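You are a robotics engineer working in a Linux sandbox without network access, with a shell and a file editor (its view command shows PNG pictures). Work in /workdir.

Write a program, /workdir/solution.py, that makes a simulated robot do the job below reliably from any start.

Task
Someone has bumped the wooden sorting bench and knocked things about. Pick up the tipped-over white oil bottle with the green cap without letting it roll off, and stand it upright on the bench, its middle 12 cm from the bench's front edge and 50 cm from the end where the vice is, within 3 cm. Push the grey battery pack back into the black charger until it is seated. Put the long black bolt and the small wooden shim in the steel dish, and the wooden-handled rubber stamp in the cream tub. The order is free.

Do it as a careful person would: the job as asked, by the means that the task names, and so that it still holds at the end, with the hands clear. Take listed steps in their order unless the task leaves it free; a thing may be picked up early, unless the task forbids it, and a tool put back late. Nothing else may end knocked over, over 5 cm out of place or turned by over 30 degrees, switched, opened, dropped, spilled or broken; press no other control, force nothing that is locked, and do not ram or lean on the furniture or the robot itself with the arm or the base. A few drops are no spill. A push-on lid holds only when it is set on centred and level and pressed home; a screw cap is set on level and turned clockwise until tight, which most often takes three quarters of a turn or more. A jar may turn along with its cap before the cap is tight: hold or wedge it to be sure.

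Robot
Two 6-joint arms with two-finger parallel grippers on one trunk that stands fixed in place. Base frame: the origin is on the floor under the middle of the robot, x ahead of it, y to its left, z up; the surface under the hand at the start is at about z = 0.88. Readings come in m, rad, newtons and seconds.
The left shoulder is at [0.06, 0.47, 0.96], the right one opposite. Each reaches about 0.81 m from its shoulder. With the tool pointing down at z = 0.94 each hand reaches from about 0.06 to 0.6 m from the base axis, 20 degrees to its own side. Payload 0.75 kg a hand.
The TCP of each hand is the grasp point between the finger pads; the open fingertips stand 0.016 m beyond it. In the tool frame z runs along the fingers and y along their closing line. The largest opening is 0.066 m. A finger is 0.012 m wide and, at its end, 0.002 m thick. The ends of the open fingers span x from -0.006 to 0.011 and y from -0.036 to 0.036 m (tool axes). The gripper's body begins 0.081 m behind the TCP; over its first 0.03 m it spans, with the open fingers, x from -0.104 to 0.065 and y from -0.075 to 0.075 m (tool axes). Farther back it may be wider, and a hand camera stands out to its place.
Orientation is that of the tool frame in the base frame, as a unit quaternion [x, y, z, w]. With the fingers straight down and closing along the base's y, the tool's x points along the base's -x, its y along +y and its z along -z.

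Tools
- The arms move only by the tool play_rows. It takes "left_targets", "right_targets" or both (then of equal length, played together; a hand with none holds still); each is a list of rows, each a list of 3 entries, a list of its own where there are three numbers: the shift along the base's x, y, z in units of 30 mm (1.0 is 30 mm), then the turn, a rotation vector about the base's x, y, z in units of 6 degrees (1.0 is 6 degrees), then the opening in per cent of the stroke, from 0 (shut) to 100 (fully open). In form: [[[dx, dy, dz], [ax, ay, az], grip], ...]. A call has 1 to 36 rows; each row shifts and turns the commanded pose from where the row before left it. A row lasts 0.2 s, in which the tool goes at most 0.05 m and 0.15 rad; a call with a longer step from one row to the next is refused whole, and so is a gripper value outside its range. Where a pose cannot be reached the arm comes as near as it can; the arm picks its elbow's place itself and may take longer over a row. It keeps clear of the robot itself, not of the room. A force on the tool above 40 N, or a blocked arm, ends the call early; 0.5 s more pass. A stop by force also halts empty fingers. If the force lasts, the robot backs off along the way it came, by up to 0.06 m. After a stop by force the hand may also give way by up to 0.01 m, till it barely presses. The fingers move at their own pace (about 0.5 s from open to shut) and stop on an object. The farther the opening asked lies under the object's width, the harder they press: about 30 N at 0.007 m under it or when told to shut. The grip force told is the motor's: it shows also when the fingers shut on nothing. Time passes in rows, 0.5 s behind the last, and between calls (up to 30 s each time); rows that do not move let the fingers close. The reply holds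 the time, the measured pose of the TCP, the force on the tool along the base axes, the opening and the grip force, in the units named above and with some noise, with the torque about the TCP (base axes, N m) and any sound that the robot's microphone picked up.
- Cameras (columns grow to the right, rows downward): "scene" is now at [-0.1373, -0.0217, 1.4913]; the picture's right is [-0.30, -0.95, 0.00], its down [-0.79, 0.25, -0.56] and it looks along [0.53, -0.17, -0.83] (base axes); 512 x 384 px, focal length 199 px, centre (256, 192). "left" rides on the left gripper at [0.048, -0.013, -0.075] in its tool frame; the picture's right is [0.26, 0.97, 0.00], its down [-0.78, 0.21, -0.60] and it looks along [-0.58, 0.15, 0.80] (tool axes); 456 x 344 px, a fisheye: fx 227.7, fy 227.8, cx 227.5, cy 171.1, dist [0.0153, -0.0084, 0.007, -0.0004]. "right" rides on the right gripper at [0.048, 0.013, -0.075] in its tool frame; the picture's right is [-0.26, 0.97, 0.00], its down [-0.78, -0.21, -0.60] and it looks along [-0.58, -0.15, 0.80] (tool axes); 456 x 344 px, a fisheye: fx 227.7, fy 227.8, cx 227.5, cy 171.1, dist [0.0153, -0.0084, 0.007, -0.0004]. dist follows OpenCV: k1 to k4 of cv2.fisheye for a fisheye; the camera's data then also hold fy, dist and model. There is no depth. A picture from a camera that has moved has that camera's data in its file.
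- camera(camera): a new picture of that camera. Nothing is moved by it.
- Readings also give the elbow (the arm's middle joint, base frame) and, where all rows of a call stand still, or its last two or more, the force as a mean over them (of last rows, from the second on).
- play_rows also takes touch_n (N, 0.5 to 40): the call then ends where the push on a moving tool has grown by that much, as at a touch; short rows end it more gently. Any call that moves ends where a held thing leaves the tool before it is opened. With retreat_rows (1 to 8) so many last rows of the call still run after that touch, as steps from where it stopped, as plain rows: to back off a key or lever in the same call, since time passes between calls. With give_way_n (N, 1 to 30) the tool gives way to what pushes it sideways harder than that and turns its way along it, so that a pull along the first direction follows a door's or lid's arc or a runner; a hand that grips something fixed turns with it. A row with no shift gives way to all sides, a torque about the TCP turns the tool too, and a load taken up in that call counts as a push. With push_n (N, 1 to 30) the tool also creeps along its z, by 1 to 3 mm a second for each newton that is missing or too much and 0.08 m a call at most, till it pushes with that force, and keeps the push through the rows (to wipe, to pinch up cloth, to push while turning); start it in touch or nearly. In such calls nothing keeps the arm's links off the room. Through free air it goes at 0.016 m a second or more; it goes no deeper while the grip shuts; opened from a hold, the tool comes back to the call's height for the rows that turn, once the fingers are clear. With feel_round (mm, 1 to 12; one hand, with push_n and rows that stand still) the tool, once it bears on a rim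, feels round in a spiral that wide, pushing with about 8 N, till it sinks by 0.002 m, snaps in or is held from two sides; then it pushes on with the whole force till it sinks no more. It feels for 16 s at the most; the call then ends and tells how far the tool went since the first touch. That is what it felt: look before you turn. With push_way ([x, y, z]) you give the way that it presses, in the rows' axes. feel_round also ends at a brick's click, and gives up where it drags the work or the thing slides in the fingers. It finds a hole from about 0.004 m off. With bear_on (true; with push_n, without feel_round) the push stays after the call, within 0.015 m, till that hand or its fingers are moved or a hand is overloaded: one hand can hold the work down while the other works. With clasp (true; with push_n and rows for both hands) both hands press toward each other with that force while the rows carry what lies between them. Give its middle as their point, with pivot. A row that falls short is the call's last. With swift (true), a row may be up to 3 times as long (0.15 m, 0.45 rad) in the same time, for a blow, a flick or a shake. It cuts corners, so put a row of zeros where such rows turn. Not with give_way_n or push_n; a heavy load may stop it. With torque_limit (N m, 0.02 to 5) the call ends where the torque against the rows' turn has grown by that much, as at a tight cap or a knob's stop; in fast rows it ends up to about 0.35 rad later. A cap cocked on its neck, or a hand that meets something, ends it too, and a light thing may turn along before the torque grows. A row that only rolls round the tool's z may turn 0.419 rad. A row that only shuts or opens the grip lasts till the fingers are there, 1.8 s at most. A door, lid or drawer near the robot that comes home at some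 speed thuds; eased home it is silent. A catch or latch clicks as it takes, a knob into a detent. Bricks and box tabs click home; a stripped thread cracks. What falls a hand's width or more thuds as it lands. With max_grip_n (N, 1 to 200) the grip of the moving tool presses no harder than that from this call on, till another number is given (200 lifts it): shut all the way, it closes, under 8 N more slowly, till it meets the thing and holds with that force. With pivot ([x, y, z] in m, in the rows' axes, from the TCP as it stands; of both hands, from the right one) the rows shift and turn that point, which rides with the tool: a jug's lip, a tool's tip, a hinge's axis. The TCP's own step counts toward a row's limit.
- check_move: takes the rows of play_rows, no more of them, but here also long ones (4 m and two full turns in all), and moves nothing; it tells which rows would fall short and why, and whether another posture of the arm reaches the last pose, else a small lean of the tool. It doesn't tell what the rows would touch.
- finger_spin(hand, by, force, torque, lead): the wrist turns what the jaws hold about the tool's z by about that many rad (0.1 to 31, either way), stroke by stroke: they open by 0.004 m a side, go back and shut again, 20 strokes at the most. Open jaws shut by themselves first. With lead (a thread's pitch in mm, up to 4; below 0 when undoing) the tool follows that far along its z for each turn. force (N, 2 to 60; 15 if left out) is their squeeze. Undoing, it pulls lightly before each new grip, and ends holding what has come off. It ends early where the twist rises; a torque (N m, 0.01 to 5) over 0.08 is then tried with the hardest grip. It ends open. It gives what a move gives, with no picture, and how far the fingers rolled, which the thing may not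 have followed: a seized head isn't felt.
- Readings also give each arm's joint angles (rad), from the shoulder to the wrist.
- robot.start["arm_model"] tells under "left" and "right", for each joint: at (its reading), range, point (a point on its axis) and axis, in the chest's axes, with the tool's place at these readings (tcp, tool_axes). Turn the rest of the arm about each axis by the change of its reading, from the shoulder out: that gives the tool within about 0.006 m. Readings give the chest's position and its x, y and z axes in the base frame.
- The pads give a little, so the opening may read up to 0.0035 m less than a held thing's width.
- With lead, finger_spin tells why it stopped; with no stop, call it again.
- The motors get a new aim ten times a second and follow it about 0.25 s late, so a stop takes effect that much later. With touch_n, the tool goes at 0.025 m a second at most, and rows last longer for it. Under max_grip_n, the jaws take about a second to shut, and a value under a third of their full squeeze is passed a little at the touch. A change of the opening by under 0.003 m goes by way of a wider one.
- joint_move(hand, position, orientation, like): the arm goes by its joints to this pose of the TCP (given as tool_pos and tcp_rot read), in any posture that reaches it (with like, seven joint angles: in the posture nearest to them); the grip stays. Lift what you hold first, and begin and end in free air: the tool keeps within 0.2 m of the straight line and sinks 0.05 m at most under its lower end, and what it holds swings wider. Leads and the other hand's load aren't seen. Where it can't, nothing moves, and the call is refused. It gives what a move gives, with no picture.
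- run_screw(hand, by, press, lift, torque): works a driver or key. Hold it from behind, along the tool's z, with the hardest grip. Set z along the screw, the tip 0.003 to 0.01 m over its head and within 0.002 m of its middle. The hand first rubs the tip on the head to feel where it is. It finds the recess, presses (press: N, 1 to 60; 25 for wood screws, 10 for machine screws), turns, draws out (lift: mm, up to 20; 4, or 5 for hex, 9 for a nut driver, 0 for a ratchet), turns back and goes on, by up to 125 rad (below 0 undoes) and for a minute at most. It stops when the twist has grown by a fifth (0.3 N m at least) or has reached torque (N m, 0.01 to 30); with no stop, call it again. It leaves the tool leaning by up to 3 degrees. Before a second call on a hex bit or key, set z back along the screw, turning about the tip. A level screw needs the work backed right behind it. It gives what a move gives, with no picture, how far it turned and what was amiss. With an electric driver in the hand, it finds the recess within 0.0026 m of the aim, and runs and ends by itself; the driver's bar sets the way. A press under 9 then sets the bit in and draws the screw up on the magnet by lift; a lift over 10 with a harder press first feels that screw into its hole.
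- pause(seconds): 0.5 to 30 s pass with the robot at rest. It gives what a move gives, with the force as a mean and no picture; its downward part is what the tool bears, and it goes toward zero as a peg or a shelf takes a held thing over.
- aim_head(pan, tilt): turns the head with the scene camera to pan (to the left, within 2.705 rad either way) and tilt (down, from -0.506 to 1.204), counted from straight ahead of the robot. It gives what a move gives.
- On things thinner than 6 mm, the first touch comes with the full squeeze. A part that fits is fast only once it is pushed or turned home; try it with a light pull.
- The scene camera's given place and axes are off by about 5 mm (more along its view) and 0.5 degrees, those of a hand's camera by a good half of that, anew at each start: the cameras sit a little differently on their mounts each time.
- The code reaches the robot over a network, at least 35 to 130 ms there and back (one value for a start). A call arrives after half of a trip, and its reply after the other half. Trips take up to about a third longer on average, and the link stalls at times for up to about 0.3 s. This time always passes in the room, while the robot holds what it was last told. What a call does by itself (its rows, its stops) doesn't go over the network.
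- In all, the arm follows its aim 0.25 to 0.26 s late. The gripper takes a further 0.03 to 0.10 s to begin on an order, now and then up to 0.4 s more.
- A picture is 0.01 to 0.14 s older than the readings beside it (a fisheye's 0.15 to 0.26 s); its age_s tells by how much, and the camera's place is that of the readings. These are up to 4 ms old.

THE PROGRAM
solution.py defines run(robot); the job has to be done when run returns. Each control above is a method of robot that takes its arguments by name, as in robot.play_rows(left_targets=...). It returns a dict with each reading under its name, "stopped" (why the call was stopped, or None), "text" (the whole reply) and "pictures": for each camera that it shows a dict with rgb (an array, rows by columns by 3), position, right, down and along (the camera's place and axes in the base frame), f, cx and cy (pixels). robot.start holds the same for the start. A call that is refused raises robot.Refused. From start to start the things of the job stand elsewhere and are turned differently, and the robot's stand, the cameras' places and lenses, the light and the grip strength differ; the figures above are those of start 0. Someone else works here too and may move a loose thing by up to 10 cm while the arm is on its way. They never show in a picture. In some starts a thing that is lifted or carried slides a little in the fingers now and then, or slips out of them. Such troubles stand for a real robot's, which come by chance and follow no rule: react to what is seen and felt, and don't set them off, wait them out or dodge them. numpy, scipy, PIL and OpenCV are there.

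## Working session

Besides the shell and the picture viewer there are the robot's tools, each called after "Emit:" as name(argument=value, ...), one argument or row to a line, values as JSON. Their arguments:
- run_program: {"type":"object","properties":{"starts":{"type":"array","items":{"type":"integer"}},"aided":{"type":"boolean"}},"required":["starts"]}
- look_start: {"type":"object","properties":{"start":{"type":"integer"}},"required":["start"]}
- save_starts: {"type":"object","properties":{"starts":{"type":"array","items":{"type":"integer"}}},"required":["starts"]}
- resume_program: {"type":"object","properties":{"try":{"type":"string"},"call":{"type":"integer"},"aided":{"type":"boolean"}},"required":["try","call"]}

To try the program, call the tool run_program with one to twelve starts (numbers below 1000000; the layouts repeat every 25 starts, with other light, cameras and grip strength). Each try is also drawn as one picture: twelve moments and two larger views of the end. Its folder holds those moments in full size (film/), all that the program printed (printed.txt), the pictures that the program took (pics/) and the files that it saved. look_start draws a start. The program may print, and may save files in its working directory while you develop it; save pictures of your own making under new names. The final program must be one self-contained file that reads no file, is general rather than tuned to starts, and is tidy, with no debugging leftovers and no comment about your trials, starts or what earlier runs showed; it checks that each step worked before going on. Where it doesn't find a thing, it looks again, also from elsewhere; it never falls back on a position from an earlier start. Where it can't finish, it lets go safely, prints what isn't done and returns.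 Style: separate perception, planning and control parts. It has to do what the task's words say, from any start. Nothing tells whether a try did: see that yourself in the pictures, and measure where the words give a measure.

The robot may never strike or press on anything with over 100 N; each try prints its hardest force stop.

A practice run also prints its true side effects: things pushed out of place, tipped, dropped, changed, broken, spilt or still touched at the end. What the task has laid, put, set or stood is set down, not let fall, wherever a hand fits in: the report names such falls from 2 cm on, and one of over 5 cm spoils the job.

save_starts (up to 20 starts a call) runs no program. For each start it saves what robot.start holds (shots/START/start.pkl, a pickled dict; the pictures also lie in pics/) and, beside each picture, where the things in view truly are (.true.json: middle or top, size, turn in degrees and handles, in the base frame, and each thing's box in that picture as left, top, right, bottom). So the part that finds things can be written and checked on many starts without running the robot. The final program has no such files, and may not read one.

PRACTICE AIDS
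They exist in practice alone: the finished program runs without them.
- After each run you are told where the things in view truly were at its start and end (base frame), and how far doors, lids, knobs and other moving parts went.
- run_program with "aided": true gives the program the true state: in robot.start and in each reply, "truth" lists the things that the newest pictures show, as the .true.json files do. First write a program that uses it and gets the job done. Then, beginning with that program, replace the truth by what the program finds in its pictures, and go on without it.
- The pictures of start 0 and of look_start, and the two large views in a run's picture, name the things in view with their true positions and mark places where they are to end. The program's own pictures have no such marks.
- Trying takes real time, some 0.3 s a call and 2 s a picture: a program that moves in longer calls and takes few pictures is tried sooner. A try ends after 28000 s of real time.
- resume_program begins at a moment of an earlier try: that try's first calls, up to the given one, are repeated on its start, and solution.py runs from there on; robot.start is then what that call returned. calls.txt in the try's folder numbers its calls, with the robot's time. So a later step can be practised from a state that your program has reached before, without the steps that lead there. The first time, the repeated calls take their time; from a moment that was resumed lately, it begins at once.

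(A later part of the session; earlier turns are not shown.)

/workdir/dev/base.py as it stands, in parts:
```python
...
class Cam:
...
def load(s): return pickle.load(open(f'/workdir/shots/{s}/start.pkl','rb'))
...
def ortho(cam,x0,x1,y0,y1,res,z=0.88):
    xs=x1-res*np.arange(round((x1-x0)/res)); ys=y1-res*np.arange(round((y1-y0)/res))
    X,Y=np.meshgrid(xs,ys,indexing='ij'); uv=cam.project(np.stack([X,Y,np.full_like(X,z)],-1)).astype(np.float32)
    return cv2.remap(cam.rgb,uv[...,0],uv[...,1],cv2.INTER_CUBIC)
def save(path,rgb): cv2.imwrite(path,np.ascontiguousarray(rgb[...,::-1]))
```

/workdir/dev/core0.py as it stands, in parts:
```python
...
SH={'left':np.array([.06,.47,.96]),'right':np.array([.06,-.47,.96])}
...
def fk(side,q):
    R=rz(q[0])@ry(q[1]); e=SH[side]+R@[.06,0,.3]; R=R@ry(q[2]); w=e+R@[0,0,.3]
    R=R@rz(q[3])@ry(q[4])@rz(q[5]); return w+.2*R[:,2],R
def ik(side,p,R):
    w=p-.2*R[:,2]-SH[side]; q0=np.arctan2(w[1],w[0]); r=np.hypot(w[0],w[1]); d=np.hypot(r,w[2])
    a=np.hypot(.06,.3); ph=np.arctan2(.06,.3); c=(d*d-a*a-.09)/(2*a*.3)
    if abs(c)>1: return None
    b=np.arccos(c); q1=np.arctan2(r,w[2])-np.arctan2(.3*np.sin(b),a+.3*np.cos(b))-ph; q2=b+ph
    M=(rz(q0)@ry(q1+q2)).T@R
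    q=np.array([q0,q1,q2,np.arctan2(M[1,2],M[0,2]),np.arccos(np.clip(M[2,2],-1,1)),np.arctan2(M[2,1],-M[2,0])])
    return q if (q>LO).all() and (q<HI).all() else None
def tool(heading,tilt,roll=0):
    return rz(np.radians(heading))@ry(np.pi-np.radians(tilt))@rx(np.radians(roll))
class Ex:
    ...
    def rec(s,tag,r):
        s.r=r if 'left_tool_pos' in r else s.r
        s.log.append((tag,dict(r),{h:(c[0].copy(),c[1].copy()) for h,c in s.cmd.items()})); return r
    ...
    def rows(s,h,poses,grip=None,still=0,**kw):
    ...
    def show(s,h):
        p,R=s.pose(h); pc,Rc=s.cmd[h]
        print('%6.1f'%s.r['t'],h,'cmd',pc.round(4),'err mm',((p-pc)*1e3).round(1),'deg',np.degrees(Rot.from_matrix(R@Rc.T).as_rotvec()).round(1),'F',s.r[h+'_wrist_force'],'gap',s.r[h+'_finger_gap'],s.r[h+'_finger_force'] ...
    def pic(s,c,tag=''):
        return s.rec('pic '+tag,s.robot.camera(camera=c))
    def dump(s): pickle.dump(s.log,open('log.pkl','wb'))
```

View /workdir/runs/003_start0/film.png

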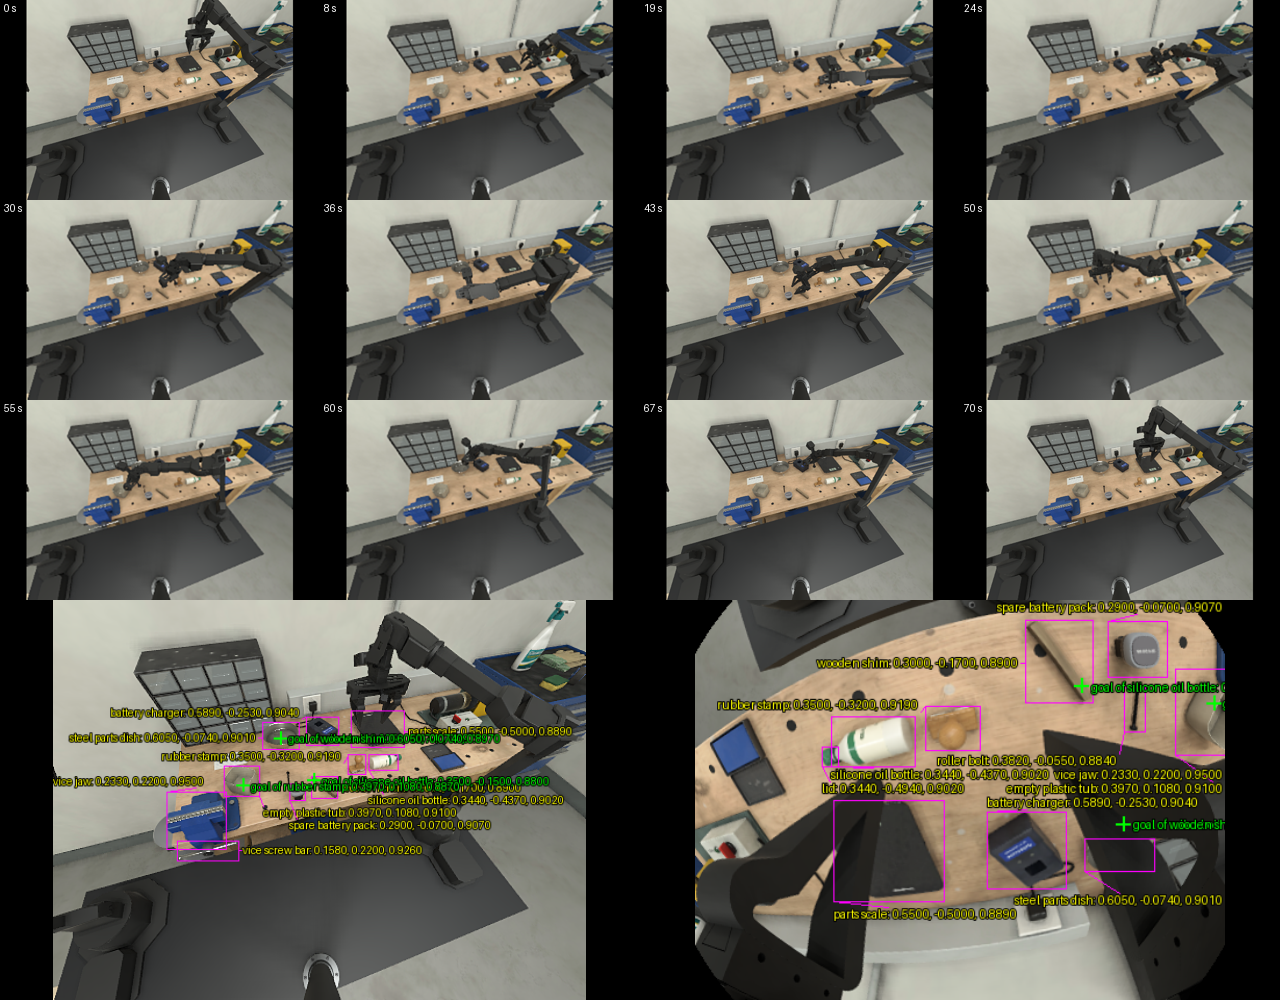

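```bash
cd /workdir; cat > dev/mont.py <<'E'
import sys,cv2,numpy as np,glob,os
def mont(files,out,cols=3,s=1.4):
    ims=[]
    for f in files:
        im=cv2.imread(f); im=cv2.resize(im,(int(456*s),int(344*s)),interpolation=cv2.INTER_CUBIC)
        cv2.putText(im,os.path.basename(f)[:-4],(5,20),0,.6,(0,0,255),2); ims.append(im)
    while len(ims)%cols: ims.append(ims[0]*0)
    cv2.imwrite(out,np.vstack([np.hstack(ims[i:i+cols]) for i in range(0,len(ims),cols)]))
if __name__=='__main__': mont(sys.argv[4:],sys.argv[1],int(sys.argv[2]),float(sys.argv[3]))
E
F=($(ls runs/003_start0/pics/*_right.png)); python3 dev/mont.py tmp/a.png 3 1.4 ${F[@]:1:6}; python3 dev/mont.py tmp/b.png 3 1.4 ${F[@]:7:9}
```

```text
(no output)
```

View /workdir/tmp/a.png

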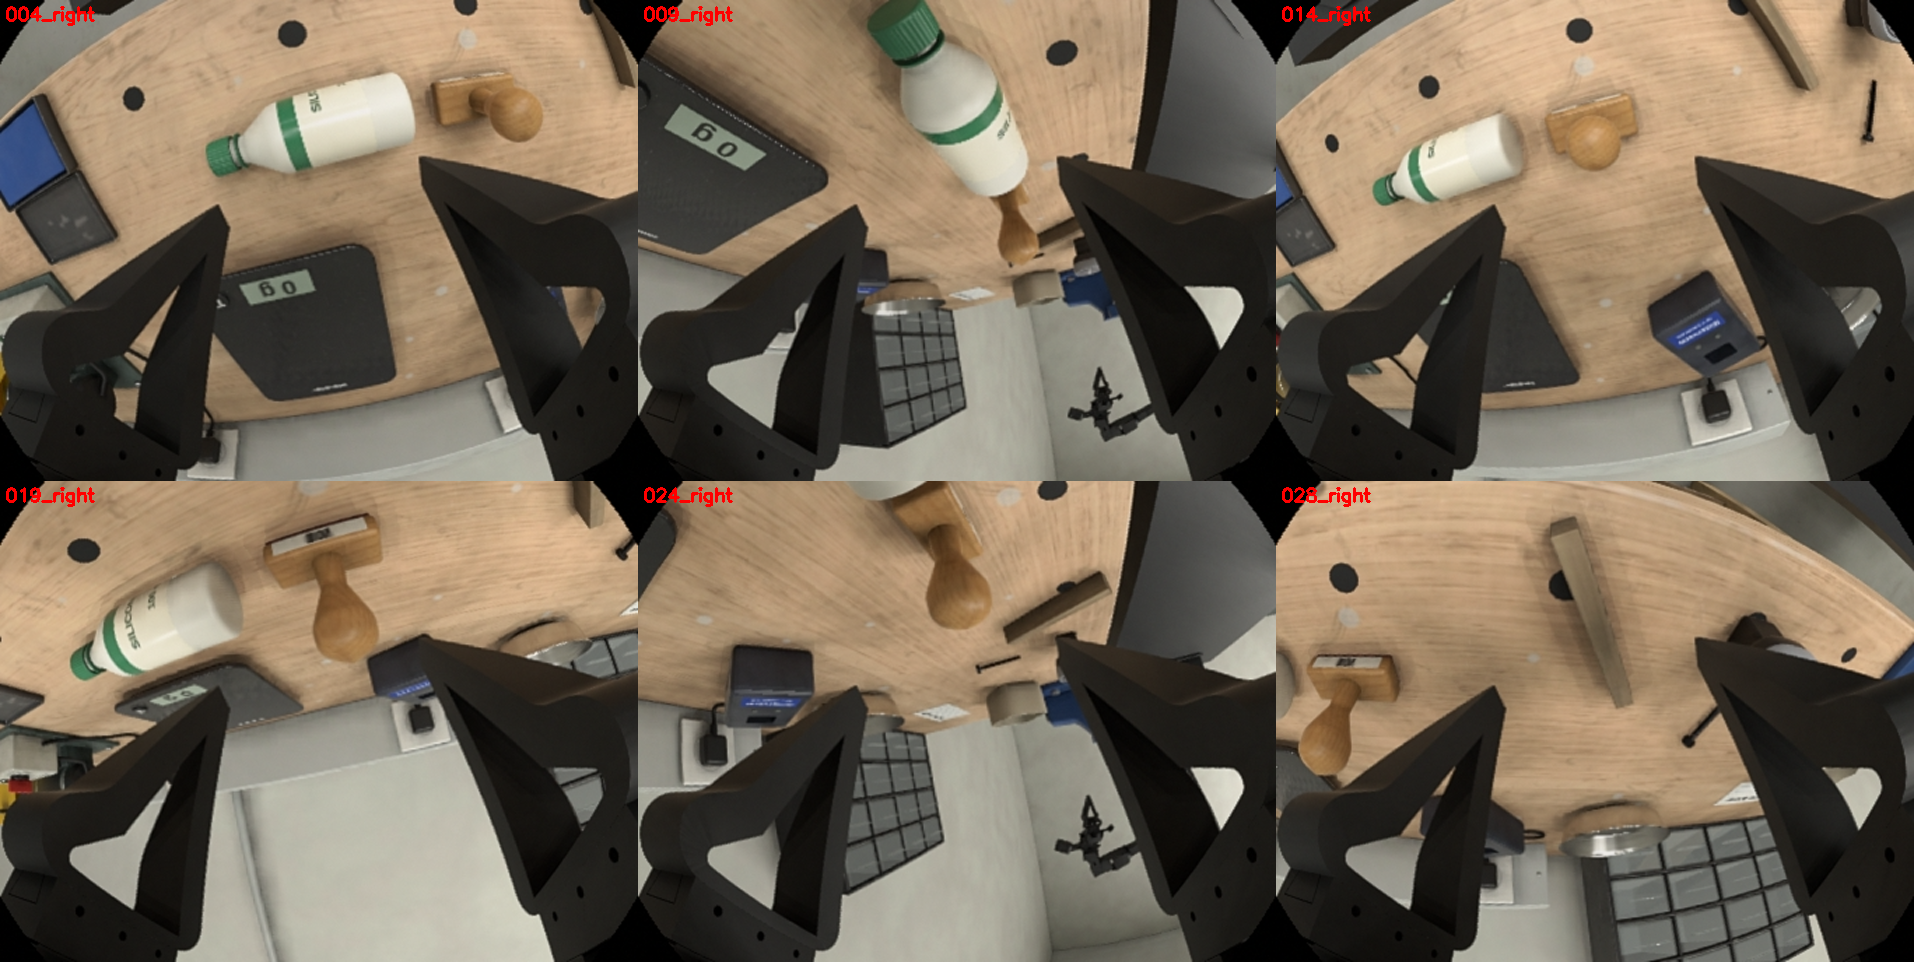

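View /workdir/tmp/b.png

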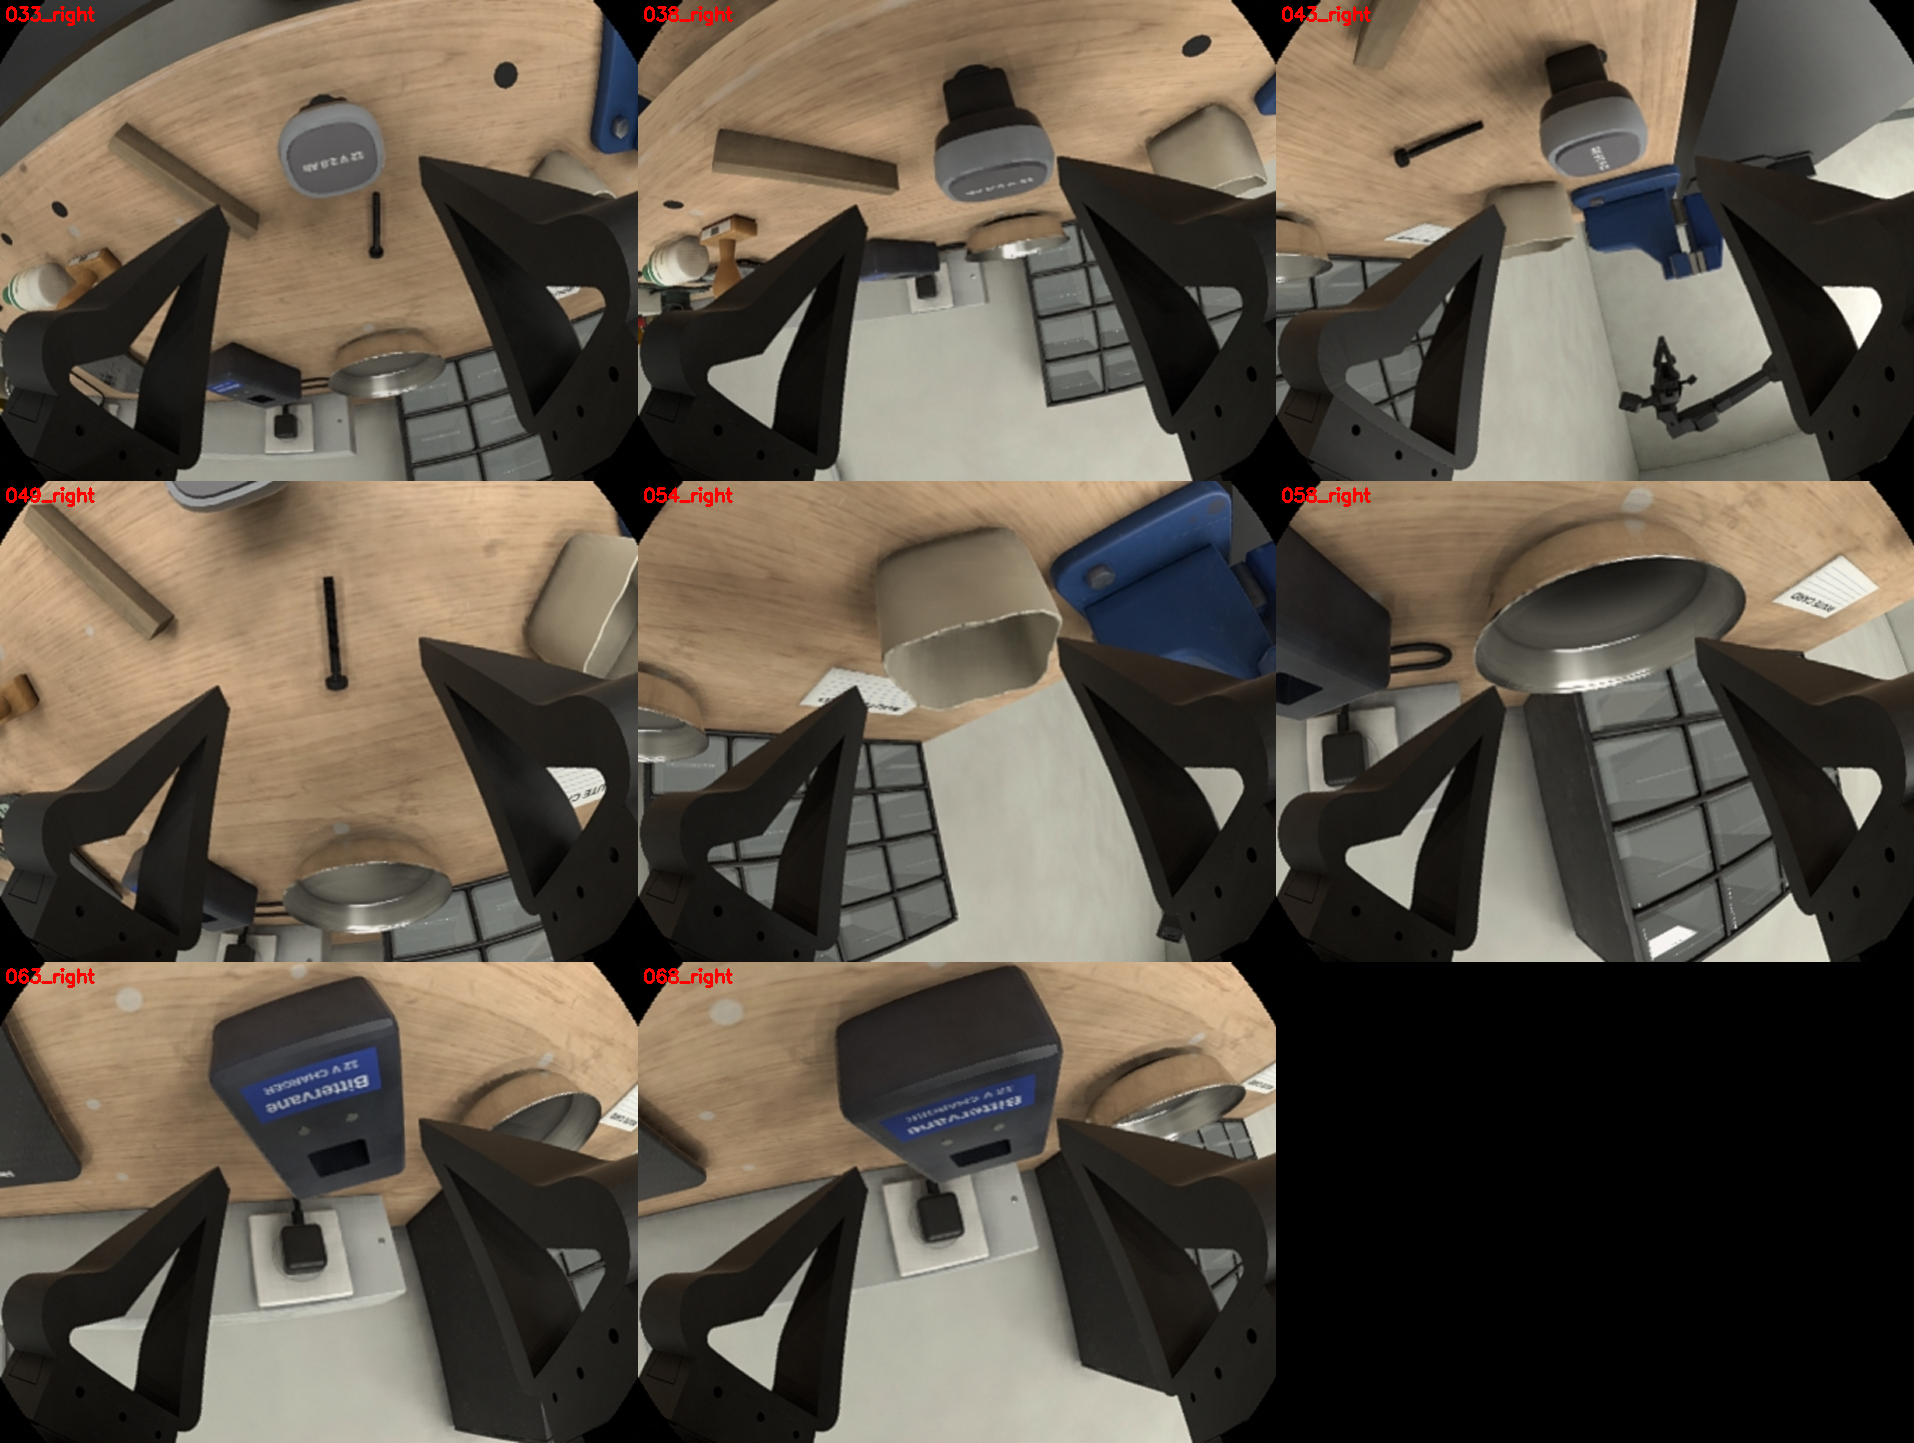

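```bash
cd /workdir; cat > dev/ex2.py <<'E'
def run(robot):
    e=Ex(robot); T={t['name']:t for t in robot.start['truth']}
    b=T['side bench top']['top']; ox,oy=b[0]-.308,b[1]+.87
    rng=np.random.default_rng(int(abs(robot.start['head pan, tilt'][0])*1e4))
    def jmove(h,q):
        q0=ik(h,*e.cmd[h]); 
        n=2
        while True:
            ps=[fk(h,q0+(q-q0)*t) for t in np.arange(n+1)/n]
            if all(np.linalg.norm(a[0]-b[0])<.045 and Rot.from_matrix(a[1]@b[1].T).magnitude()<.14 for a,b in zip(ps,ps[1:])): break
            n+=1
        e.rows(h,ps[1:],still=1)
    for h,sg in (('left',1),('right',-1)): jmove(h,ik(h,np.array([.2,sg*.66,1.16]),tool(0,0)))
    for a in [(-.1,.85),(-.5,.85),(.3,.85),(-.1,1.1),(-.1,.6)]:
        e.rec('head',robot.aim_head(pan=a[0],tilt=a[1])); e.pic('scene')
    for h,sg,N in (('right',-1,30),('left',1,14)):
        k=0
        while k<N:
            p=np.array([ox+rng.uniform(0,.33),oy-(rng.uniform(.3,1.0) if h=='right' else rng.uniform(.28,.62)),rng.uniform(1.02,1.12)])
            rad=np.degrees(np.arctan2(*(p-SH[h])[1::-1]))
            R=tool(rad+rng.uniform(-60,60),rng.uniform(-25,42),rng.uniform(-10,10))
            q=ik(h,p,R)
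            if q is None or q[2]<.6 or q[4]<.25 or abs(q[3])>1.3: continue
            if p[0]+.12>ox+.43 and p[1]>oy-.55: continue
            q0=ik(h,*e.cmd[h])
            if min(fk(h,q0+(q-q0)*t)[0][2] for t in np.linspace(0,1,9))<1.015: continue
            jmove(h,q); e.show(h); e.pic(h); k+=1
        jmove(h,ik(h,np.array([.25,sg*.4,1.2]),tool(0,0)))
        jmove(h,ik(h,np.array([.2,sg*.66,1.16]),tool(0,0)))
    e.dump()
E
cat dev/core0.py dev/ex2.py > solution.py
```

```text
(no output)
```

Emit:
run_program(
  starts=[1,5,7,3],
  aided=true,
)

```text
start 1: the program ran to its end; ended at 148 s after 104 calls; force stops 0; side effects: none; picture: runs/004_start1/film.png
truly, at the start (base frame, m): battery charger middle [0.567, -0.262, 0.904], turned -72.0 degrees; roller bolt middle [0.432, -0.005, 0.884], turned -90.0 degrees; steel parts dish middle [0.63, -0.065, 0.901], turned -27.0 degrees; wooden shim middle [0.467, -0.12, 0.89], turned -49.0 degrees; silicone oil bottle middle [0.394, -0.387, 0.902], turned 2.0 degrees; side bench top top [0.588, -0.47, 0.88], turned -90.0 degrees; rubber stamp middle [0.4, -0.269, 0.919], turned -90.0 degrees; empty plastic tub middle [0.498, 0.122, 0.91], turned -116.0 degrees; vice jaw middle [0.283, 0.27, 0.95], slid to -0.0 (shut 0.0, open 0.08); spare battery pack middle [0.34, -0.02, 0.907], turned -90.0 degrees; vice screw bar middle [0.208, 0.27, 0.926], turned to -0.0 degrees (shut 0.0, open 200.0); lid middle [0.394, -0.444, 0.902], turned 2.0 degrees
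truly, at the end (base frame, m): battery charger middle [0.567, -0.262, 0.904], turned -72.0 degrees; roller bolt middle [0.432, -0.005, 0.884], turned -90.0 degrees; steel parts dish middle [0.63, -0.065, 0.901], turned -27.0 degrees; wooden shim middle [0.467, -0.12, 0.89], turned -49.0 degrees; silicone oil bottle middle [0.394, -0.387, 0.902], turned 2.0 degrees; side bench top top [0.588, -0.47, 0.88], turned -90.0 degrees; rubber stamp middle [0.4, -0.269, 0.919], turned -90.0 degrees; empty plastic tub middle [0.498, 0.122, 0.91], turned -116.0 degrees; ink pad middle [0.36, -0.63, 0.888], turned -90.0 degrees; motor test switch middle [0.48, -0.75, 0.951], turned to 0.0 degrees (shut 0.0, open 60.0); lid middle [0.394, -0.444, 0.902], turned 2.0 degrees; parts scale tare button middle [0.514, -0.505, 0.899], slid to -0.0 (shut 0.0, open 0.002)
truly, parts that move: vice jaw slides from 0 (shut) to 80 (open) mm: -0 at the start, -0 to -0 on the way, -0 at the end; vice screw bar turns from 0 (shut) to 200 (open) degrees: -0 at the start, -0 to -0 on the way, -0 at the end; motor test switch turns from 0 (shut) to 60 (open) degrees: 0 at the start, 0 to 0 on the way, 0 at the end; parts scale tare button slides from 0 (shut) to 2 (open) mm: -0 at the start, -0 to -0 on the way, -0 at the end; left side bench drawer slides from 0 (shut) to 385 (open) mm: 0 at the start, 0 to 0 on the way, 0 at the end; right side bench drawer slides from 0 (shut) to 385 (open) mm: 0 at the start, 0 to 0 on the way, 0 at the end; second right small parts cabinet drawer slides from 0 (shut) to 125 (open) mm: 0 at the start, 0 to 0 on the way, 0 at the end; top right small parts cabinet drawer slides from 0 (shut) to 125 (open) mm: 0 at the start, 0 to 0 on the way, 0 at the end
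0656 0.1 []
  88.0 right cmd [ 0.3019 -0.3903  1.0428] err mm [-0.6 -0.2 -0.3] deg [0.4 0.6 0.2] F [11.1, 3.5, 5.4] gap 0.0656 0.0 []
  90.0 right cmd [ 0.4968 -0.4701  1.0282] err mm [-2.9 -0.3  1.5] deg [ 0.9 -0.  -0.4] F [-19.7, 2.2, -7.1] gap 0.0656 0.1 []
  92.6 right cmd [ 0.4155 -0.1592  1.0454] err mm [  1.7   1.9 -11.6] deg [-0.7  1.5 -0. ] F [16.8, 13.2, 5.3] gap 0.0656 0.1 []
  94.5 right cmd [ 0.2835 -0.1378  1.0925] err mm [-3.   0.2  1.4] deg [ 0.4 -0.5 -0.3] F [-11.2, -15.5, -10.2] gap 0.0656 0.0 []
  97.8 right cmd [ 0.3812 -0.5977  1.0533] err mm [ 0.7  0.5 -4.3] deg [0.6 0.8 0.3] F [15.0, -3.0, 5.2] gap 0.0656 0.1 []
 101.9 right cmd [ 0.4089 -0.0666  1.0552] err mm [-2.8 -5.3 -1.6] deg [ 0.2  0.5 -0.1] F [-11.6, -13.7, -5.3] gap 0.0656 0.0 []
 112.0 left cmd [0.3509 0.1137 1.0517] err mm [ 0.  -0.3 -1.9] deg [0.  0.7 0. ] F [-13.7, 20.2, -10.6] gap 0.066 0.0 []
 114.4 left cmd [ 0.3777 -0.0174  1.087 ] err mm [  2.1  -4.  -26.7] deg [ 2.   1.5 -0.2] F [18.6, -22.1, 8.6] gap 0.066 0.0 []
 116.7 left cmd [0.2951 0.1113 1.1051] err mm [  3.8  -4.8 -15.3] deg [ 1.2  0.8 -0.2] F [14.2, -17.5, 7.2] gap 0.066 0.1 []
 119.2 left cmd [0.5557 0.1167 1.089 ] err mm [-3.8  0.2 -6.7] deg [0.2 0.8 0.2] F [-19.6, 9.8, -7.7] gap 0.066 0.1 []
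 121.1 left cmd [0.3537 0.109  1.1178] err mm [  6.7  -5.4 -16.3] deg [0.8 1.  0.2] F [15.1, -16.6, 8.3] gap 0.066 0.0 []
 122.8 left cmd [0.4204 0.0729 1.0426] err mm [-2.1  2.3 -4. ] deg [ 0.2  0.8 -0. ] F [-13.9, 17.1, -7.4] gap 0.066 0.1 []
 124.3 left cmd [0.4835 0.085  1.1152] err mm [  2.9  -2.1 -28.5] deg [1.7 2.4 0.2] F [0.8, -1.6, -5.9] gap 0.066 0.0 []
 126.9 left cmd [ 0.3417 -0.0099  1.0721] err mm [ 0.6  0.8 -4.5] deg [0.1 0.6 0.2] F [-15.3, 21.2, -11.7] gap 0.066 0.0 []
 129.5 left cmd [ 0.3724 -0.0288  1.1131] err mm [  0.8  -3.  -18.5] deg [ 1.6  0.8 -0.1] F [1.2, -2.5, -0.6] gap 0.066 0.0 []
 131.0 left cmd [ 0.3225 -0.065   1.0597] err mm [  0.5  -3.2 -26.9] deg [2.5 0.6 0.3] F [9.2, -24.6, 4.3] gap 0.066 0.1 []
 134.5 left cmd [0.3787 0.0067 1.1159] err mm [-0.4  0.8 -7.4] deg [0.4 0.6 0.1] F [-18.3, 16.2, -10.7] gap 0.066 0.0 []
 136.1 left cmd [ 0.2914 -0.0207  1.0662] err mm [  3.2  -2.5 -23.3] deg [ 1.8  1.8 -0.4] F [13.9, -21.1, 6.6] gap 0.066 0.1 []
 139.7 left cmd [0.3258 0.0974 1.0944] err mm [  0.4  -4.8 -15.5] deg [ 1.6  0.4 -0.1] F [6.9, -17.1, 4.7] gap 0.066 0.1 []
 142.5 left cmd [0.3141 0.1016 1.062 ] err mm [  0.1  -3.4 -13.9] deg [1.2 1.2 0.2] F [9.2, -15.0, 4.8] gap 0.066 0.0 []

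start 5: the program ran to its end; ended at 150 s after 104 calls; force stops 0; side effects: none; picture: runs/004_start5/film.png
truly, at the start (base frame, m): battery charger middle [0.63, -0.225, 0.904], turned 6.0 degrees; roller bolt middle [0.482, 0.045, 0.884], turned -90.0 degrees; steel parts dish middle [0.638, -0.006, 0.901], turned -122.0 degrees; wooden shim middle [0.37, -0.179, 0.89], turned -65.0 degrees; silicone oil bottle middle [0.444, -0.337, 0.902], turned 2.0 degrees; side bench top top [0.638, -0.42, 0.88], turned -90.0 degrees; rubber stamp middle [0.45, -0.22, 0.919], turned -90.0 degrees; empty plastic tub middle [0.478, 0.171, 0.91], turned -64.0 degrees; spare battery pack middle [0.39, 0.03, 0.907], turned -90.0 degrees; vice jaw middle [0.333, 0.32, 0.95], slid to -0.0 (shut 0.0, open 0.08); vice screw bar middle [0.258, 0.32, 0.926], turned to -0.0 degrees (shut 0.0, open 200.0)
truly, at the end (base frame, m): battery charger middle [0.63, -0.225, 0.904], turned 6.0 degrees; roller bolt middle [0.482, 0.045, 0.884], turned -90.0 degrees; steel parts dish middle [0.638, -0.006, 0.901], turned -122.0 degrees; wooden shim middle [0.37, -0.179, 0.89], turned -65.0 degrees; silicone oil bottle middle [0.444, -0.337, 0.902], turned 2.0 degrees; side bench top top [0.638, -0.42, 0.88], turned -90.0 degrees; rubber stamp middle [0.45, -0.22, 0.919], turned -90.0 degrees; empty plastic tub middle [0.478, 0.171, 0.91], turned -64.0 degrees; ink pad middle [0.41, -0.58, 0.888], turned -90.0 degrees; motor test switch middle [0.53, -0.7, 0.951], turned to 0.0 degrees (shut 0.0, open 60.0); vice screw bar middle [0.258, 0.32, 0.926], turned to -0.0 degrees (shut 0.0, open 200.0); vice jaw middle [0.333, 0.32, 0.95], slid to -0.0 (shut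 0.0, open 0.08)
truly, parts that move: vice jaw slides from 0 (shut) to 80 (open) mm: -0 at the start, -0 to -0 on the way, -0 at the end; vice screw bar turns from 0 (shut) to 200 (open) degrees: -0 at the start, -0 to -0 on the way, -0 at the end; motor test switch turns from 0 (shut) to 60 (open) degrees: 0 at the start, 0 to 0 on the way, 0 at the end; parts scale tare button slides from 0 (shut) to 2 (open) mm: -0 at the start, -0 to -0 on the way, -0 at the end; right side bench drawer slides from 0 (shut) to 385 (open) mm: 0 at the start, 0 to 0 on the way, 0 at the end; motor flywheel turns from 0 (shut) to 360 (open) degrees: 0 at the start, 0 to 0 on the way, 0 at the end; left side bench drawer slides from 0 (shut) to 385 (open) mm: 0 at the start, 0 to 0 on the way, 0 at the end; yellow flywheel guard turns from 0 (shut) to 100 (open) degrees: -0 at the start, -0 to -0 on the way, -0 at the end
0.5351 -0.2229  1.051 ] err mm [-1.5 -3.2 -2.5] deg [ 0.4  1.3 -0. ] F [-18.2, -8.9, -8.8] gap 0.0658 0.0 []
  86.3 right cmd [ 0.5529 -0.4908  1.1129] err mm [-0.   1.1 -1.6] deg [ 0.9  0.9 -0.3] F [-28.2, 4.1, -16.3] gap 0.0658 0.1 []
  89.7 right cmd [ 0.5249 -0.4523  1.0343] err mm [  1.4  -2.6 -12.9] deg [0.1 1.5 0.2] F [22.8, -0.5, 6.0] gap 0.0658 0.1 []
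  93.5 right cmd [ 0.5036 -0.1057  1.0204] err mm [-0.2 -2.5 -2.8] deg [ 0.1  1.2 -0.6] F [-24.3, -18.9, -10.1] gap 0.0658 0.1 []
  96.5 right cmd [ 0.4848 -0.3475  1.0425] err mm [ -0.    2.  -10.9] deg [-0.1  1.6  0.6] F [14.8, 6.5, 3.1] gap 0.0658 0.0 []
  98.5 right cmd [ 0.4013 -0.3443  1.0527] err mm [-1.1 -0.6 -9.9] deg [-0.4  1.4  0.2] F [-0.8, 0.5, -8.5] gap 0.0658 0.1 []
 107.8 left cmd [0.4056 0.1156 1.0504] err mm [-1.1  6.   2.9] deg [ 0.5  2.  -0.1] F [-16.7, 14.9, -7.3] gap 0.0662 0.0 []
 110.2 left cmd [0.3444 0.1107 1.0612] err mm [-1.3  3.9  3.7] deg [-0.5  0.9  0.7] F [-18.2, 18.8, -12.7] gap 0.0662 0.1 []
 112.8 left cmd [0.4249 0.1107 1.0335] err mm [-1.8  2.7  2.7] deg [-0.5  0.1 -0.4] F [7.0, -6.7, 8.3] gap 0.0662 0.1 []
 115.8 left cmd [ 4.098e-01 -9.000e-04  1.058e+00] err mm [  2.    1.4 -17.8] deg [ 1.2  2.2 -0.5] F [14.7, -17.6, 4.7] gap 0.0662 0.1 []
 118.1 left cmd [0.4059 0.1418 1.0432] err mm [ -1.2   0.4 -13.7] deg [1.  3.  0.2] F [2.9, -3.4, -6.3] gap 0.0662 0.0 []
 121.7 left cmd [0.4379 0.015  1.0218] err mm [-1.6  5.4 -0.3] deg [ 0.4  0.3 -0.7] F [-12.4, 24.8, -6.4] gap 0.0662 0.1 []
 124.1 left cmd [ 0.3358 -0.0982  1.0752] err mm [  2.2   0.9 -22.7] deg [ 1.5  1.1 -0.3] F [12.3, -29.4, 8.2] gap 0.0662 0.1 []
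 126.7 left cmd [0.4746 0.1535 1.0361] err mm [  0.8  -0.  -15.6] deg [ 0.4  2.4 -0.3] F [17.0, -14.6, 2.2] gap 0.0662 0.0 []
 128.7 left cmd [0.4037 0.0584 1.069 ] err mm [  2.1   2.6 -13.5] deg [ 1.   2.  -0.9] F [13.8, -14.0, 4.2] gap 0.0662 0.1 []
 131.4 left cmd [0.4202 0.0818 1.0314] err mm [-2.7  5.1  1.5] deg [-0.4 -0.  -0.8] F [-7.0, 10.7, -3.5] gap 0.0662 0.0 []
 135.2 left cmd [0.4115 0.12   1.1102] err mm [-1.2  2.7  2.8] deg [ 0.   1.6 -0.3] F [-18.0, 13.7, -13.7] gap 0.0662 0.1 []
 136.8 left cmd [0.4118 0.0577 1.0331] err mm [-0.6  4.5  5.6] deg [ 0.3  1.5 -0.1] F [-0.7, 2.1, 3.9] gap 0.0662 0.0 []
 140.2 left cmd [0.3932 0.0554 1.0834] err mm [  1.1  -0.3 -15.1] deg [ 1.2  1.6 -0.9] F [10.4, -15.9, 4.8] gap 0.0662 0.1 []
 143.4 left cmd [0.33   0.1327 1.0835] err mm [ 2.3 -1.6 -6.5] deg [ 1.   2.4 -0.3] F [11.9, -15.2, 4.6] gap 0.0662 0.0 []

start 7: the program ran to its end; ended at 138 s after 104 calls; force stops 0; side effects: none; picture: runs/004_start7/film.png
truly, at the start (base frame, m): battery charger middle [0.578, -0.254, 0.904], turned -171.0 degrees; roller bolt middle [0.382, -0.055, 0.884], turned -90.0 degrees; steel parts dish middle [0.514, -0.08, 0.901], turned 92.0 degrees; wooden shim middle [0.276, -0.156, 0.89], turned -33.0 degrees; silicone oil bottle middle [0.344, -0.437, 0.902], turned 2.0 degrees; side bench top top [0.538, -0.52, 0.88], turned -90.0 degrees; rubber stamp middle [0.35, -0.32, 0.919], turned -90.0 degrees; empty plastic tub middle [0.423, 0.103, 0.91], turned 36.0 degrees; lid middle [0.344, -0.494, 0.902], turned 2.0 degrees; vice jaw middle [0.233, 0.22, 0.95], slid to -0.0 (shut 0.0, open 0.08); spare battery pack middle [0.29, -0.07, 0.907], turned -90.0 degrees; vice screw bar middle [0.158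, 0.22, 0.926], turned to -0.0 degrees (shut 0.0, open 200.0); parts scale middle [0.55, -0.5, 0.889], turned -90.0 degrees
truly, at the end (base frame, m): battery charger middle [0.578, -0.254, 0.904], turned -171.0 degrees; roller bolt middle [0.382, -0.055, 0.884], turned -90.0 degrees; steel parts dish middle [0.514, -0.08, 0.901], turned 92.0 degrees; wooden shim middle [0.276, -0.156, 0.89], turned -33.0 degrees; silicone oil bottle middle [0.344, -0.437, 0.902], turned 2.0 degrees; side bench top top [0.538, -0.52, 0.88], turned -90.0 degrees; rubber stamp middle [0.35, -0.32, 0.919], turned -90.0 degrees; empty plastic tub middle [0.423, 0.103, 0.91], turned 36.0 degrees; ink pad middle [0.31, -0.68, 0.888], turned -90.0 degrees; lid middle [0.344, -0.494, 0.902], turned 2.0 degrees; motor test switch middle [0.43, -0.8, 0.951], turned to 0.0 degrees (shut 0.0, open 60.0); parts scale tare button middle [0.464, -0.555, 0.899], slid to -0.0 (shut 0.0, open 0.002)
truly, parts that move: vice jaw slides from 0 (shut) to 80 (open) mm: -0 at the start, -0 to -0 on the way, -0 at the end; vice screw bar turns from 0 (shut) to 200 (open) degrees: -0 at the start, -0 to -0 on the way, -0 at the end; motor test switch turns from 0 (shut) to 60 (open) degrees: 0 at the start, 0 to 0 on the way, 0 at the end; right side bench drawer slides from 0 (shut) to 385 (open) mm: 0 at the start, 0 to 0 on the way, 0 at the end; parts scale tare button slides from 0 (shut) to 2 (open) mm: -0 at the start, -0 to -0 on the way, -0 at the end; second right small parts cabinet drawer slides from 0 (shut) to 125 (open) mm: 0 at the start, 0 to 0 on the way, 0 at the end; third right small parts cabinet drawer slides from 0 (shut) to 125 (open) mm: 0 at the start, 0 to 0 on the way, 0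 at the end; top right small parts cabinet drawer slides from 0 (shut) to 125 (open) mm: 0 at the start, 0 to 0 on the way, 0 at the end
.6 right cmd [ 0.3533 -0.2115  1.0344] err mm [  2.1   1.2 -10.8] deg [-0.9  1.3 -0. ] F [17.4, 14.7, 5.6] gap 0.0661 0.0 []
  81.3 right cmd [ 0.3564 -0.1373  1.097 ] err mm [-0.1 -1.  -1.2] deg [-0.3 -0.1  0.1] F [-15.8, -19.0, -13.8] gap 0.0661 0.1 []
  84.3 right cmd [ 0.4097 -0.5353  1.0407] err mm [-0.7 -2.8 -7.6] deg [1.2 1.7 0. ] F [15.6, -6.9, 5.1] gap 0.0661 0.0 []
  87.3 right cmd [ 0.4039 -0.4444  1.0709] err mm [ 1.3 -0.  -5.3] deg [-0.4  1.3  0.4] F [13.5, 4.4, 5.8] gap 0.0661 0.0 []
  91.8 right cmd [ 0.2314 -0.0123  1.0479] err mm [-0.1 -4.5 -3.6] deg [-0.3  0.8  0. ] F [-3.7, -7.3, 0.2] gap 0.0661 0.1 []
  96.0 right cmd [ 0.4207 -0.6033  1.0898] err mm [  2.9   1.6 -11.3] deg [ 1.9  1.6 -0.1] F [1.6, 0.5, -9.8] gap 0.0661 0.0 []
 106.4 left cmd [0.4063 0.0458 1.0252] err mm [-3.6  2.  -4.3] deg [1.  0.2 0.2] F [-11.0, 18.3, -4.3] gap 0.0658 0.1 []
 108.2 left cmd [0.4591 0.0467 1.0273] err mm [-3.8 -1.8 -5.1] deg [ 0.9  0.1 -0.2] F [-13.9, 21.2, -8.3] gap 0.0658 0.0 []
 110.2 left cmd [ 0.4584 -0.0379  1.0736] err mm [-4.1  0.9 -8. ] deg [0.8 0.2 0.1] F [-17.5, 22.5, -9.1] gap 0.0658 0.0 []
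 112.1 left cmd [ 0.2522 -0.0989  1.0384] err mm [  1.5  -2.7 -27.1] deg [1.8 0.5 0.3] F [9.2, -27.3, 3.3] gap 0.0658 0.0 []
 114.1 left cmd [ 0.4018 -0.0163  1.1153] err mm [ 0.1  1.2 -9.2] deg [0.4 0.7 0.1] F [-19.9, 18.6, -13.2] gap 0.0658 0.0 []
 117.5 left cmd [0.3281 0.0648 1.0485] err mm [  1.   -1.  -15.8] deg [1.9 0.5 0.1] F [8.5, -19.1, 4.0] gap 0.0658 0.1 []
 119.2 left cmd [ 0.4358 -0.0207  1.0683] err mm [-1.5 -2.  -3.9] deg [ 0.6 -0.1  0. ] F [-17.5, 26.3, -13.3] gap 0.0658 0.0 []
 120.6 left cmd [0.3356 0.0396 1.1057] err mm [  3.2  -6.2 -19.9] deg [ 1.7  0.3 -0.2] F [12.3, -23.2, 8.9] gap 0.0658 0.1 []
 123.4 left cmd [ 0.3102 -0.08    1.0355] err mm [-2.8  1.8 -5.7] deg [0.6 0.8 0.4] F [-16.2, 27.1, -11.0] gap 0.0658 0.1 []
 125.0 left cmd [0.324  0.0612 1.119 ] err mm [  3.5  -7.9 -19.5] deg [ 1.   1.3 -0.1] F [11.9, -16.5, 6.3] gap 0.0658 0.0 []
 126.4 left cmd [ 0.3279 -0.0042  1.0239] err mm [-0.1  0.9 -0.8] deg [-0.3  0.1  0.2] F [-0.1, 0.9, 4.6] gap 0.0658 0.1 []
 128.7 left cmd [0.3531 0.0139 1.0341] err mm [ -0.3  -2.1 -20.2] deg [ 1.8  0.9 -0.1] F [11.6, -19.9, 2.4] gap 0.0658 0.1 []
 130.9 left cmd [0.5207 0.0416 1.0542] err mm [-4.9 -0.4 -6.4] deg [ 0.8 -0.1 -0.3] F [-19.6, 25.4, -10.6] gap 0.0658 0.2 []
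 133.0 left cmd [0.3976 0.0318 1.049 ] err mm [  1.8  -0.1 -25.1] deg [2.1 1.  0.1] F [-3.6, 6.0, -9.6] gap 0.0658 0.1 []

start 3: the program ran to its end; ended at 129 s after 104 calls; force stops 0; side effects: none; picture: runs/004_start3/film.png
truly, at the start (base frame, m): battery charger middle [0.657, -0.108, 0.904], turned -50.0 degrees; roller bolt middle [0.482, 0.145, 0.884], turned -90.0 degrees; steel parts dish middle [0.705, 0.159, 0.901], turned -60.0 degrees; wooden shim middle [0.48, -0.02, 0.89], turned 173.0 degrees; silicone oil bottle middle [0.444, -0.237, 0.902], turned 2.0 degrees; side bench top top [0.638, -0.32, 0.88], turned -90.0 degrees; rubber stamp middle [0.45, -0.119, 0.919], turned -90.0 degrees; empty plastic tub middle [0.479, 0.268, 0.91], turned -177.0 degrees; spare battery pack middle [0.39, 0.13, 0.907], turned -90.0 degrees; vice jaw middle [0.333, 0.42, 0.95], slid to -0.0 (shut 0.0, open 0.08); motor test switch middle [0.53, -0.6, 0.951], turned to 0.0 degrees (shut 0.0, open 60.0); ink pad middle [0.41, -0.48, 0.888], turned -90.0 degrees; vice screw bar middle [0.258, 0.42, 0.926], turned to -0.0 degrees (shut 0.0, open 200.0); yellow flywheel guard middle [0.621, -0.816, 0.97], turned to -0.0 degrees (shut 0.0, open 100.0); motor flywheel middle [0.645, -0.775, 0.95], turned to 0.0 degrees (shut 0.0, open 360.0)
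truly, at the end (base frame, m): battery charger middle [0.657, -0.108, 0.904], turned -50.0 degrees; roller bolt middle [0.482, 0.145, 0.884], turned -90.0 degrees; steel parts dish middle [0.705, 0.159, 0.901], turned -60.0 degrees; wooden shim middle [0.48, -0.02, 0.89], turned 173.0 degrees; silicone oil bottle middle [0.444, -0.237, 0.902], turned 2.0 degrees; side bench top top [0.638, -0.32, 0.88], turned -90.0 degrees; rubber stamp middle [0.45, -0.119, 0.919], turned -90.0 degrees; empty plastic tub middle [0.479, 0.268, 0.91], turned -177.0 degrees; vice screw bar middle [0.258, 0.42, 0.926], turned to -0.0 degrees (shut 0.0, open 200.0); vice jaw middle [0.333, 0.42, 0.95], slid to -0.0 (shut 0.0, open 0.08); ink pad middle [0.41, -0.48, 0.888], turned -90.0 degrees; motor test switch middle [0.53, -0.6, 0.951], turned to 0.0 degrees (shut 0.0, open 60.0)
truly, parts that move: vice jaw slides from 0 (shut) to 80 (open) mm: -0 at the start, -0 to -0 on the way, -0 at the end; motor test switch turns from 0 (shut) to 60 (open) degrees: 0 at the start, 0 to 0 on the way, 0 at the end; vice screw bar turns from 0 (shut) to 200 (open) degrees: -0 at the start, -0 to -0 on the way, -0 at the end; yellow flywheel guard turns from 0 (shut) to 100 (open) degrees: -0 at the start, -0 to -0 on the way, -0 at the end; motor flywheel turns from 0 (shut) to 360 (open) degrees: 0 at the start, 0 to 0 on the way, 0 at the end; right side bench drawer slides from 0 (shut) to 385 (open) mm: 0 at the start, 0 to 0 on the way, 0 at the end; parts scale tare button slides from 0 (shut) to 2 (open) mm: -0 at the start, -0 to -0 on the way, -0 at the end; left side bench drawer slides from 0 (shut) to 385 (open) mm: 0 at the start, 0 to 0 on the way, 0 at the end
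 -11.7, -10.2] gap 0.066 0.1 []
  74.5 right cmd [ 0.3663 -0.2654  1.0502] err mm [ 1.6  1.9 -6.4] deg [-1.6  0.9 -0.1] F [11.6, 9.5, 5.1] gap 0.066 0.0 []
  76.3 right cmd [ 0.429  -0.3298  1.0608] err mm [-2.  -0.  -2.9] deg [-1.2  0.1  0.2] F [-14.2, -4.9, -8.6] gap 0.066 0.1 []
  77.9 right cmd [ 0.3368 -0.2362  1.1166] err mm [ 2.5  1.4 -6.7] deg [-1.8  0.8 -0.6] F [10.4, 10.7, 8.6] gap 0.066 0.1 []
  81.7 right cmd [ 0.347  -0.0543  1.0366] err mm [-0.3 -2.5 -3.3] deg [-0.2  0.  -0.3] F [-13.9, -21.7, -11.5] gap 0.066 0.0 []
  84.1 right cmd [ 0.4312 -0.0144  1.1161] err mm [  2.3   5.1 -21.8] deg [-2.3  0.9 -0. ] F [12.3, 14.7, 4.7] gap 0.066 0.0 []
  85.9 right cmd [ 0.4182 -0.1594  1.065 ] err mm [  1.4   7.1 -14. ] deg [-1.1  1.1 -0.3] F [12.1, 11.0, 2.2] gap 0.066 0.1 []
  94.6 left cmd [0.4041 0.1733 1.0369] err mm [-2.7  4.   4.1] deg [-0.1  0.9 -0.6] F [0.4, 0.7, 5.8] gap 0.066 0.0 []
  97.6 left cmd [0.4311 0.0678 1.0549] err mm [-3.6  6.7 -1.9] deg [ 0.1  0.4 -0.5] F [-10.7, 14.3, -3.5] gap 0.066 0.1 []
 100.0 left cmd [0.4564 0.1941 1.0738] err mm [-4.8  3.9 -0.5] deg [-0.5  0.7 -0.1] F [-16.1, 7.3, -9.6] gap 0.066 0.1 []
 101.8 left cmd [0.4426 0.1398 1.0307] err mm [-4.2  3.3 -0.5] deg [-0.4  0.4  0.1] F [-16.0, 13.4, -8.6] gap 0.066 0.0 []
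 104.4 left cmd [0.5191 0.1954 1.0358] err mm [-2.8  2.6 -0.3] deg [-0.3  1.6 -0.3] F [-24.3, 8.5, -9.0] gap 0.066 0.1 []
 106.4 left cmd [0.3923 0.2014 1.1128] err mm [  3.9  -3.2 -16.3] deg [ 0.8  2.9 -0.2] F [0.8, 0.6, -8.5] gap 0.066 0.0 []
 109.0 left cmd [0.4582 0.0049 1.0277] err mm [-0.9  2.6  0.8] deg [-0.3  0.2 -0.5] F [0.0, 1.4, 5.2] gap 0.066 0.0 []
 111.2 left cmd [0.3999 0.1162 1.0544] err mm [  0.9  -1.4 -13.9] deg [0.6 1.9 0. ] F [16.3, -17.7, 5.4] gap 0.066 0.0 []
 113.0 left cmd [0.4249 0.2424 1.0783] err mm [ 0.1 -0.1  3.4] deg [-0.7  0.2  0.1] F [-24.0, 13.0, -13.7] gap 0.066 0.0 []
 116.0 left cmd [0.3754 0.2552 1.0628] err mm [ 2.5  1.3 -5. ] deg [ 0.3  2.6 -0.5] F [16.0, -4.1, 4.2] gap 0.066 0.2 []
 118.4 left cmd [0.405  0.1766 1.0577] err mm [ 0.   0.3 -9.5] deg [ 0.2  1.5 -0.9] F [14.2, -9.8, 3.4] gap 0.066 0.1 []
 121.2 left cmd [0.3864 0.2494 1.0442] err mm [-2.9  0.8  1.9] deg [-0.6 -0.5 -0.2] F [-12.8, 7.3, -7.1] gap 0.066 0.0 []
 123.0 left cmd [0.4486 0.2434 1.0945] err mm [-1.1  2.3 -0.3] deg [-0.8  0.   0. ] F [-18.4, 10.8, -12.6] gap 0.066 0.2 []
 124.7 left cmd [0.3355 0.2113 1.0807] err mm [  4.2  -1.8 -10.7] deg [0.5 0.8 0.5] F [18.9, -12.7, 5.0] gap 0.066 0.0 []
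```

```bash
cd /workdir; cat > dev/data.py <<'E'
import sys; sys.path.insert(0,'/workdir/dev')
from base import *
import core0
def pics(run):
    log=pickle.load(open(f'/workdir/runs/{run}/log.pkl','rb'))
    b=[t for t in log[0][1]['truth'] if t['name']=='side bench top'][0]['top']; o=np.array([b[0]-.308,b[1]+.87,0])
    out=[];last=None
    for tag,r,cmd in log:
        if 'left_tool_pos' in r: last=r
        for c,p in r.get('pictures',{}).items():
            out.append(dict(run=run,cam=c,pic=p,read=last,cmd=cmd,o=o,tag=tag))
    return out
E
python3 - <<'E'
import sys; sys.path.insert(0,'dev')
from data import *
P=pics('004_start1')+pics('004_start7')
R=[p for p in P if p['cam']=='right']
ims=[]
for p in [R[i] for i in (1,2,3,33,34,35)]:
    o=p['o']; im=ortho(Cam(p['pic']),o[0]-.02,o[0]+.58,o[1]-1.1,o[1]-.15,.001); ims.append(im)
save('tmp/a.png',np.vstack([np.hstack([ims[i],ims[i+3]]) for i in range(3)]))
E
```

```text
(no output)
```

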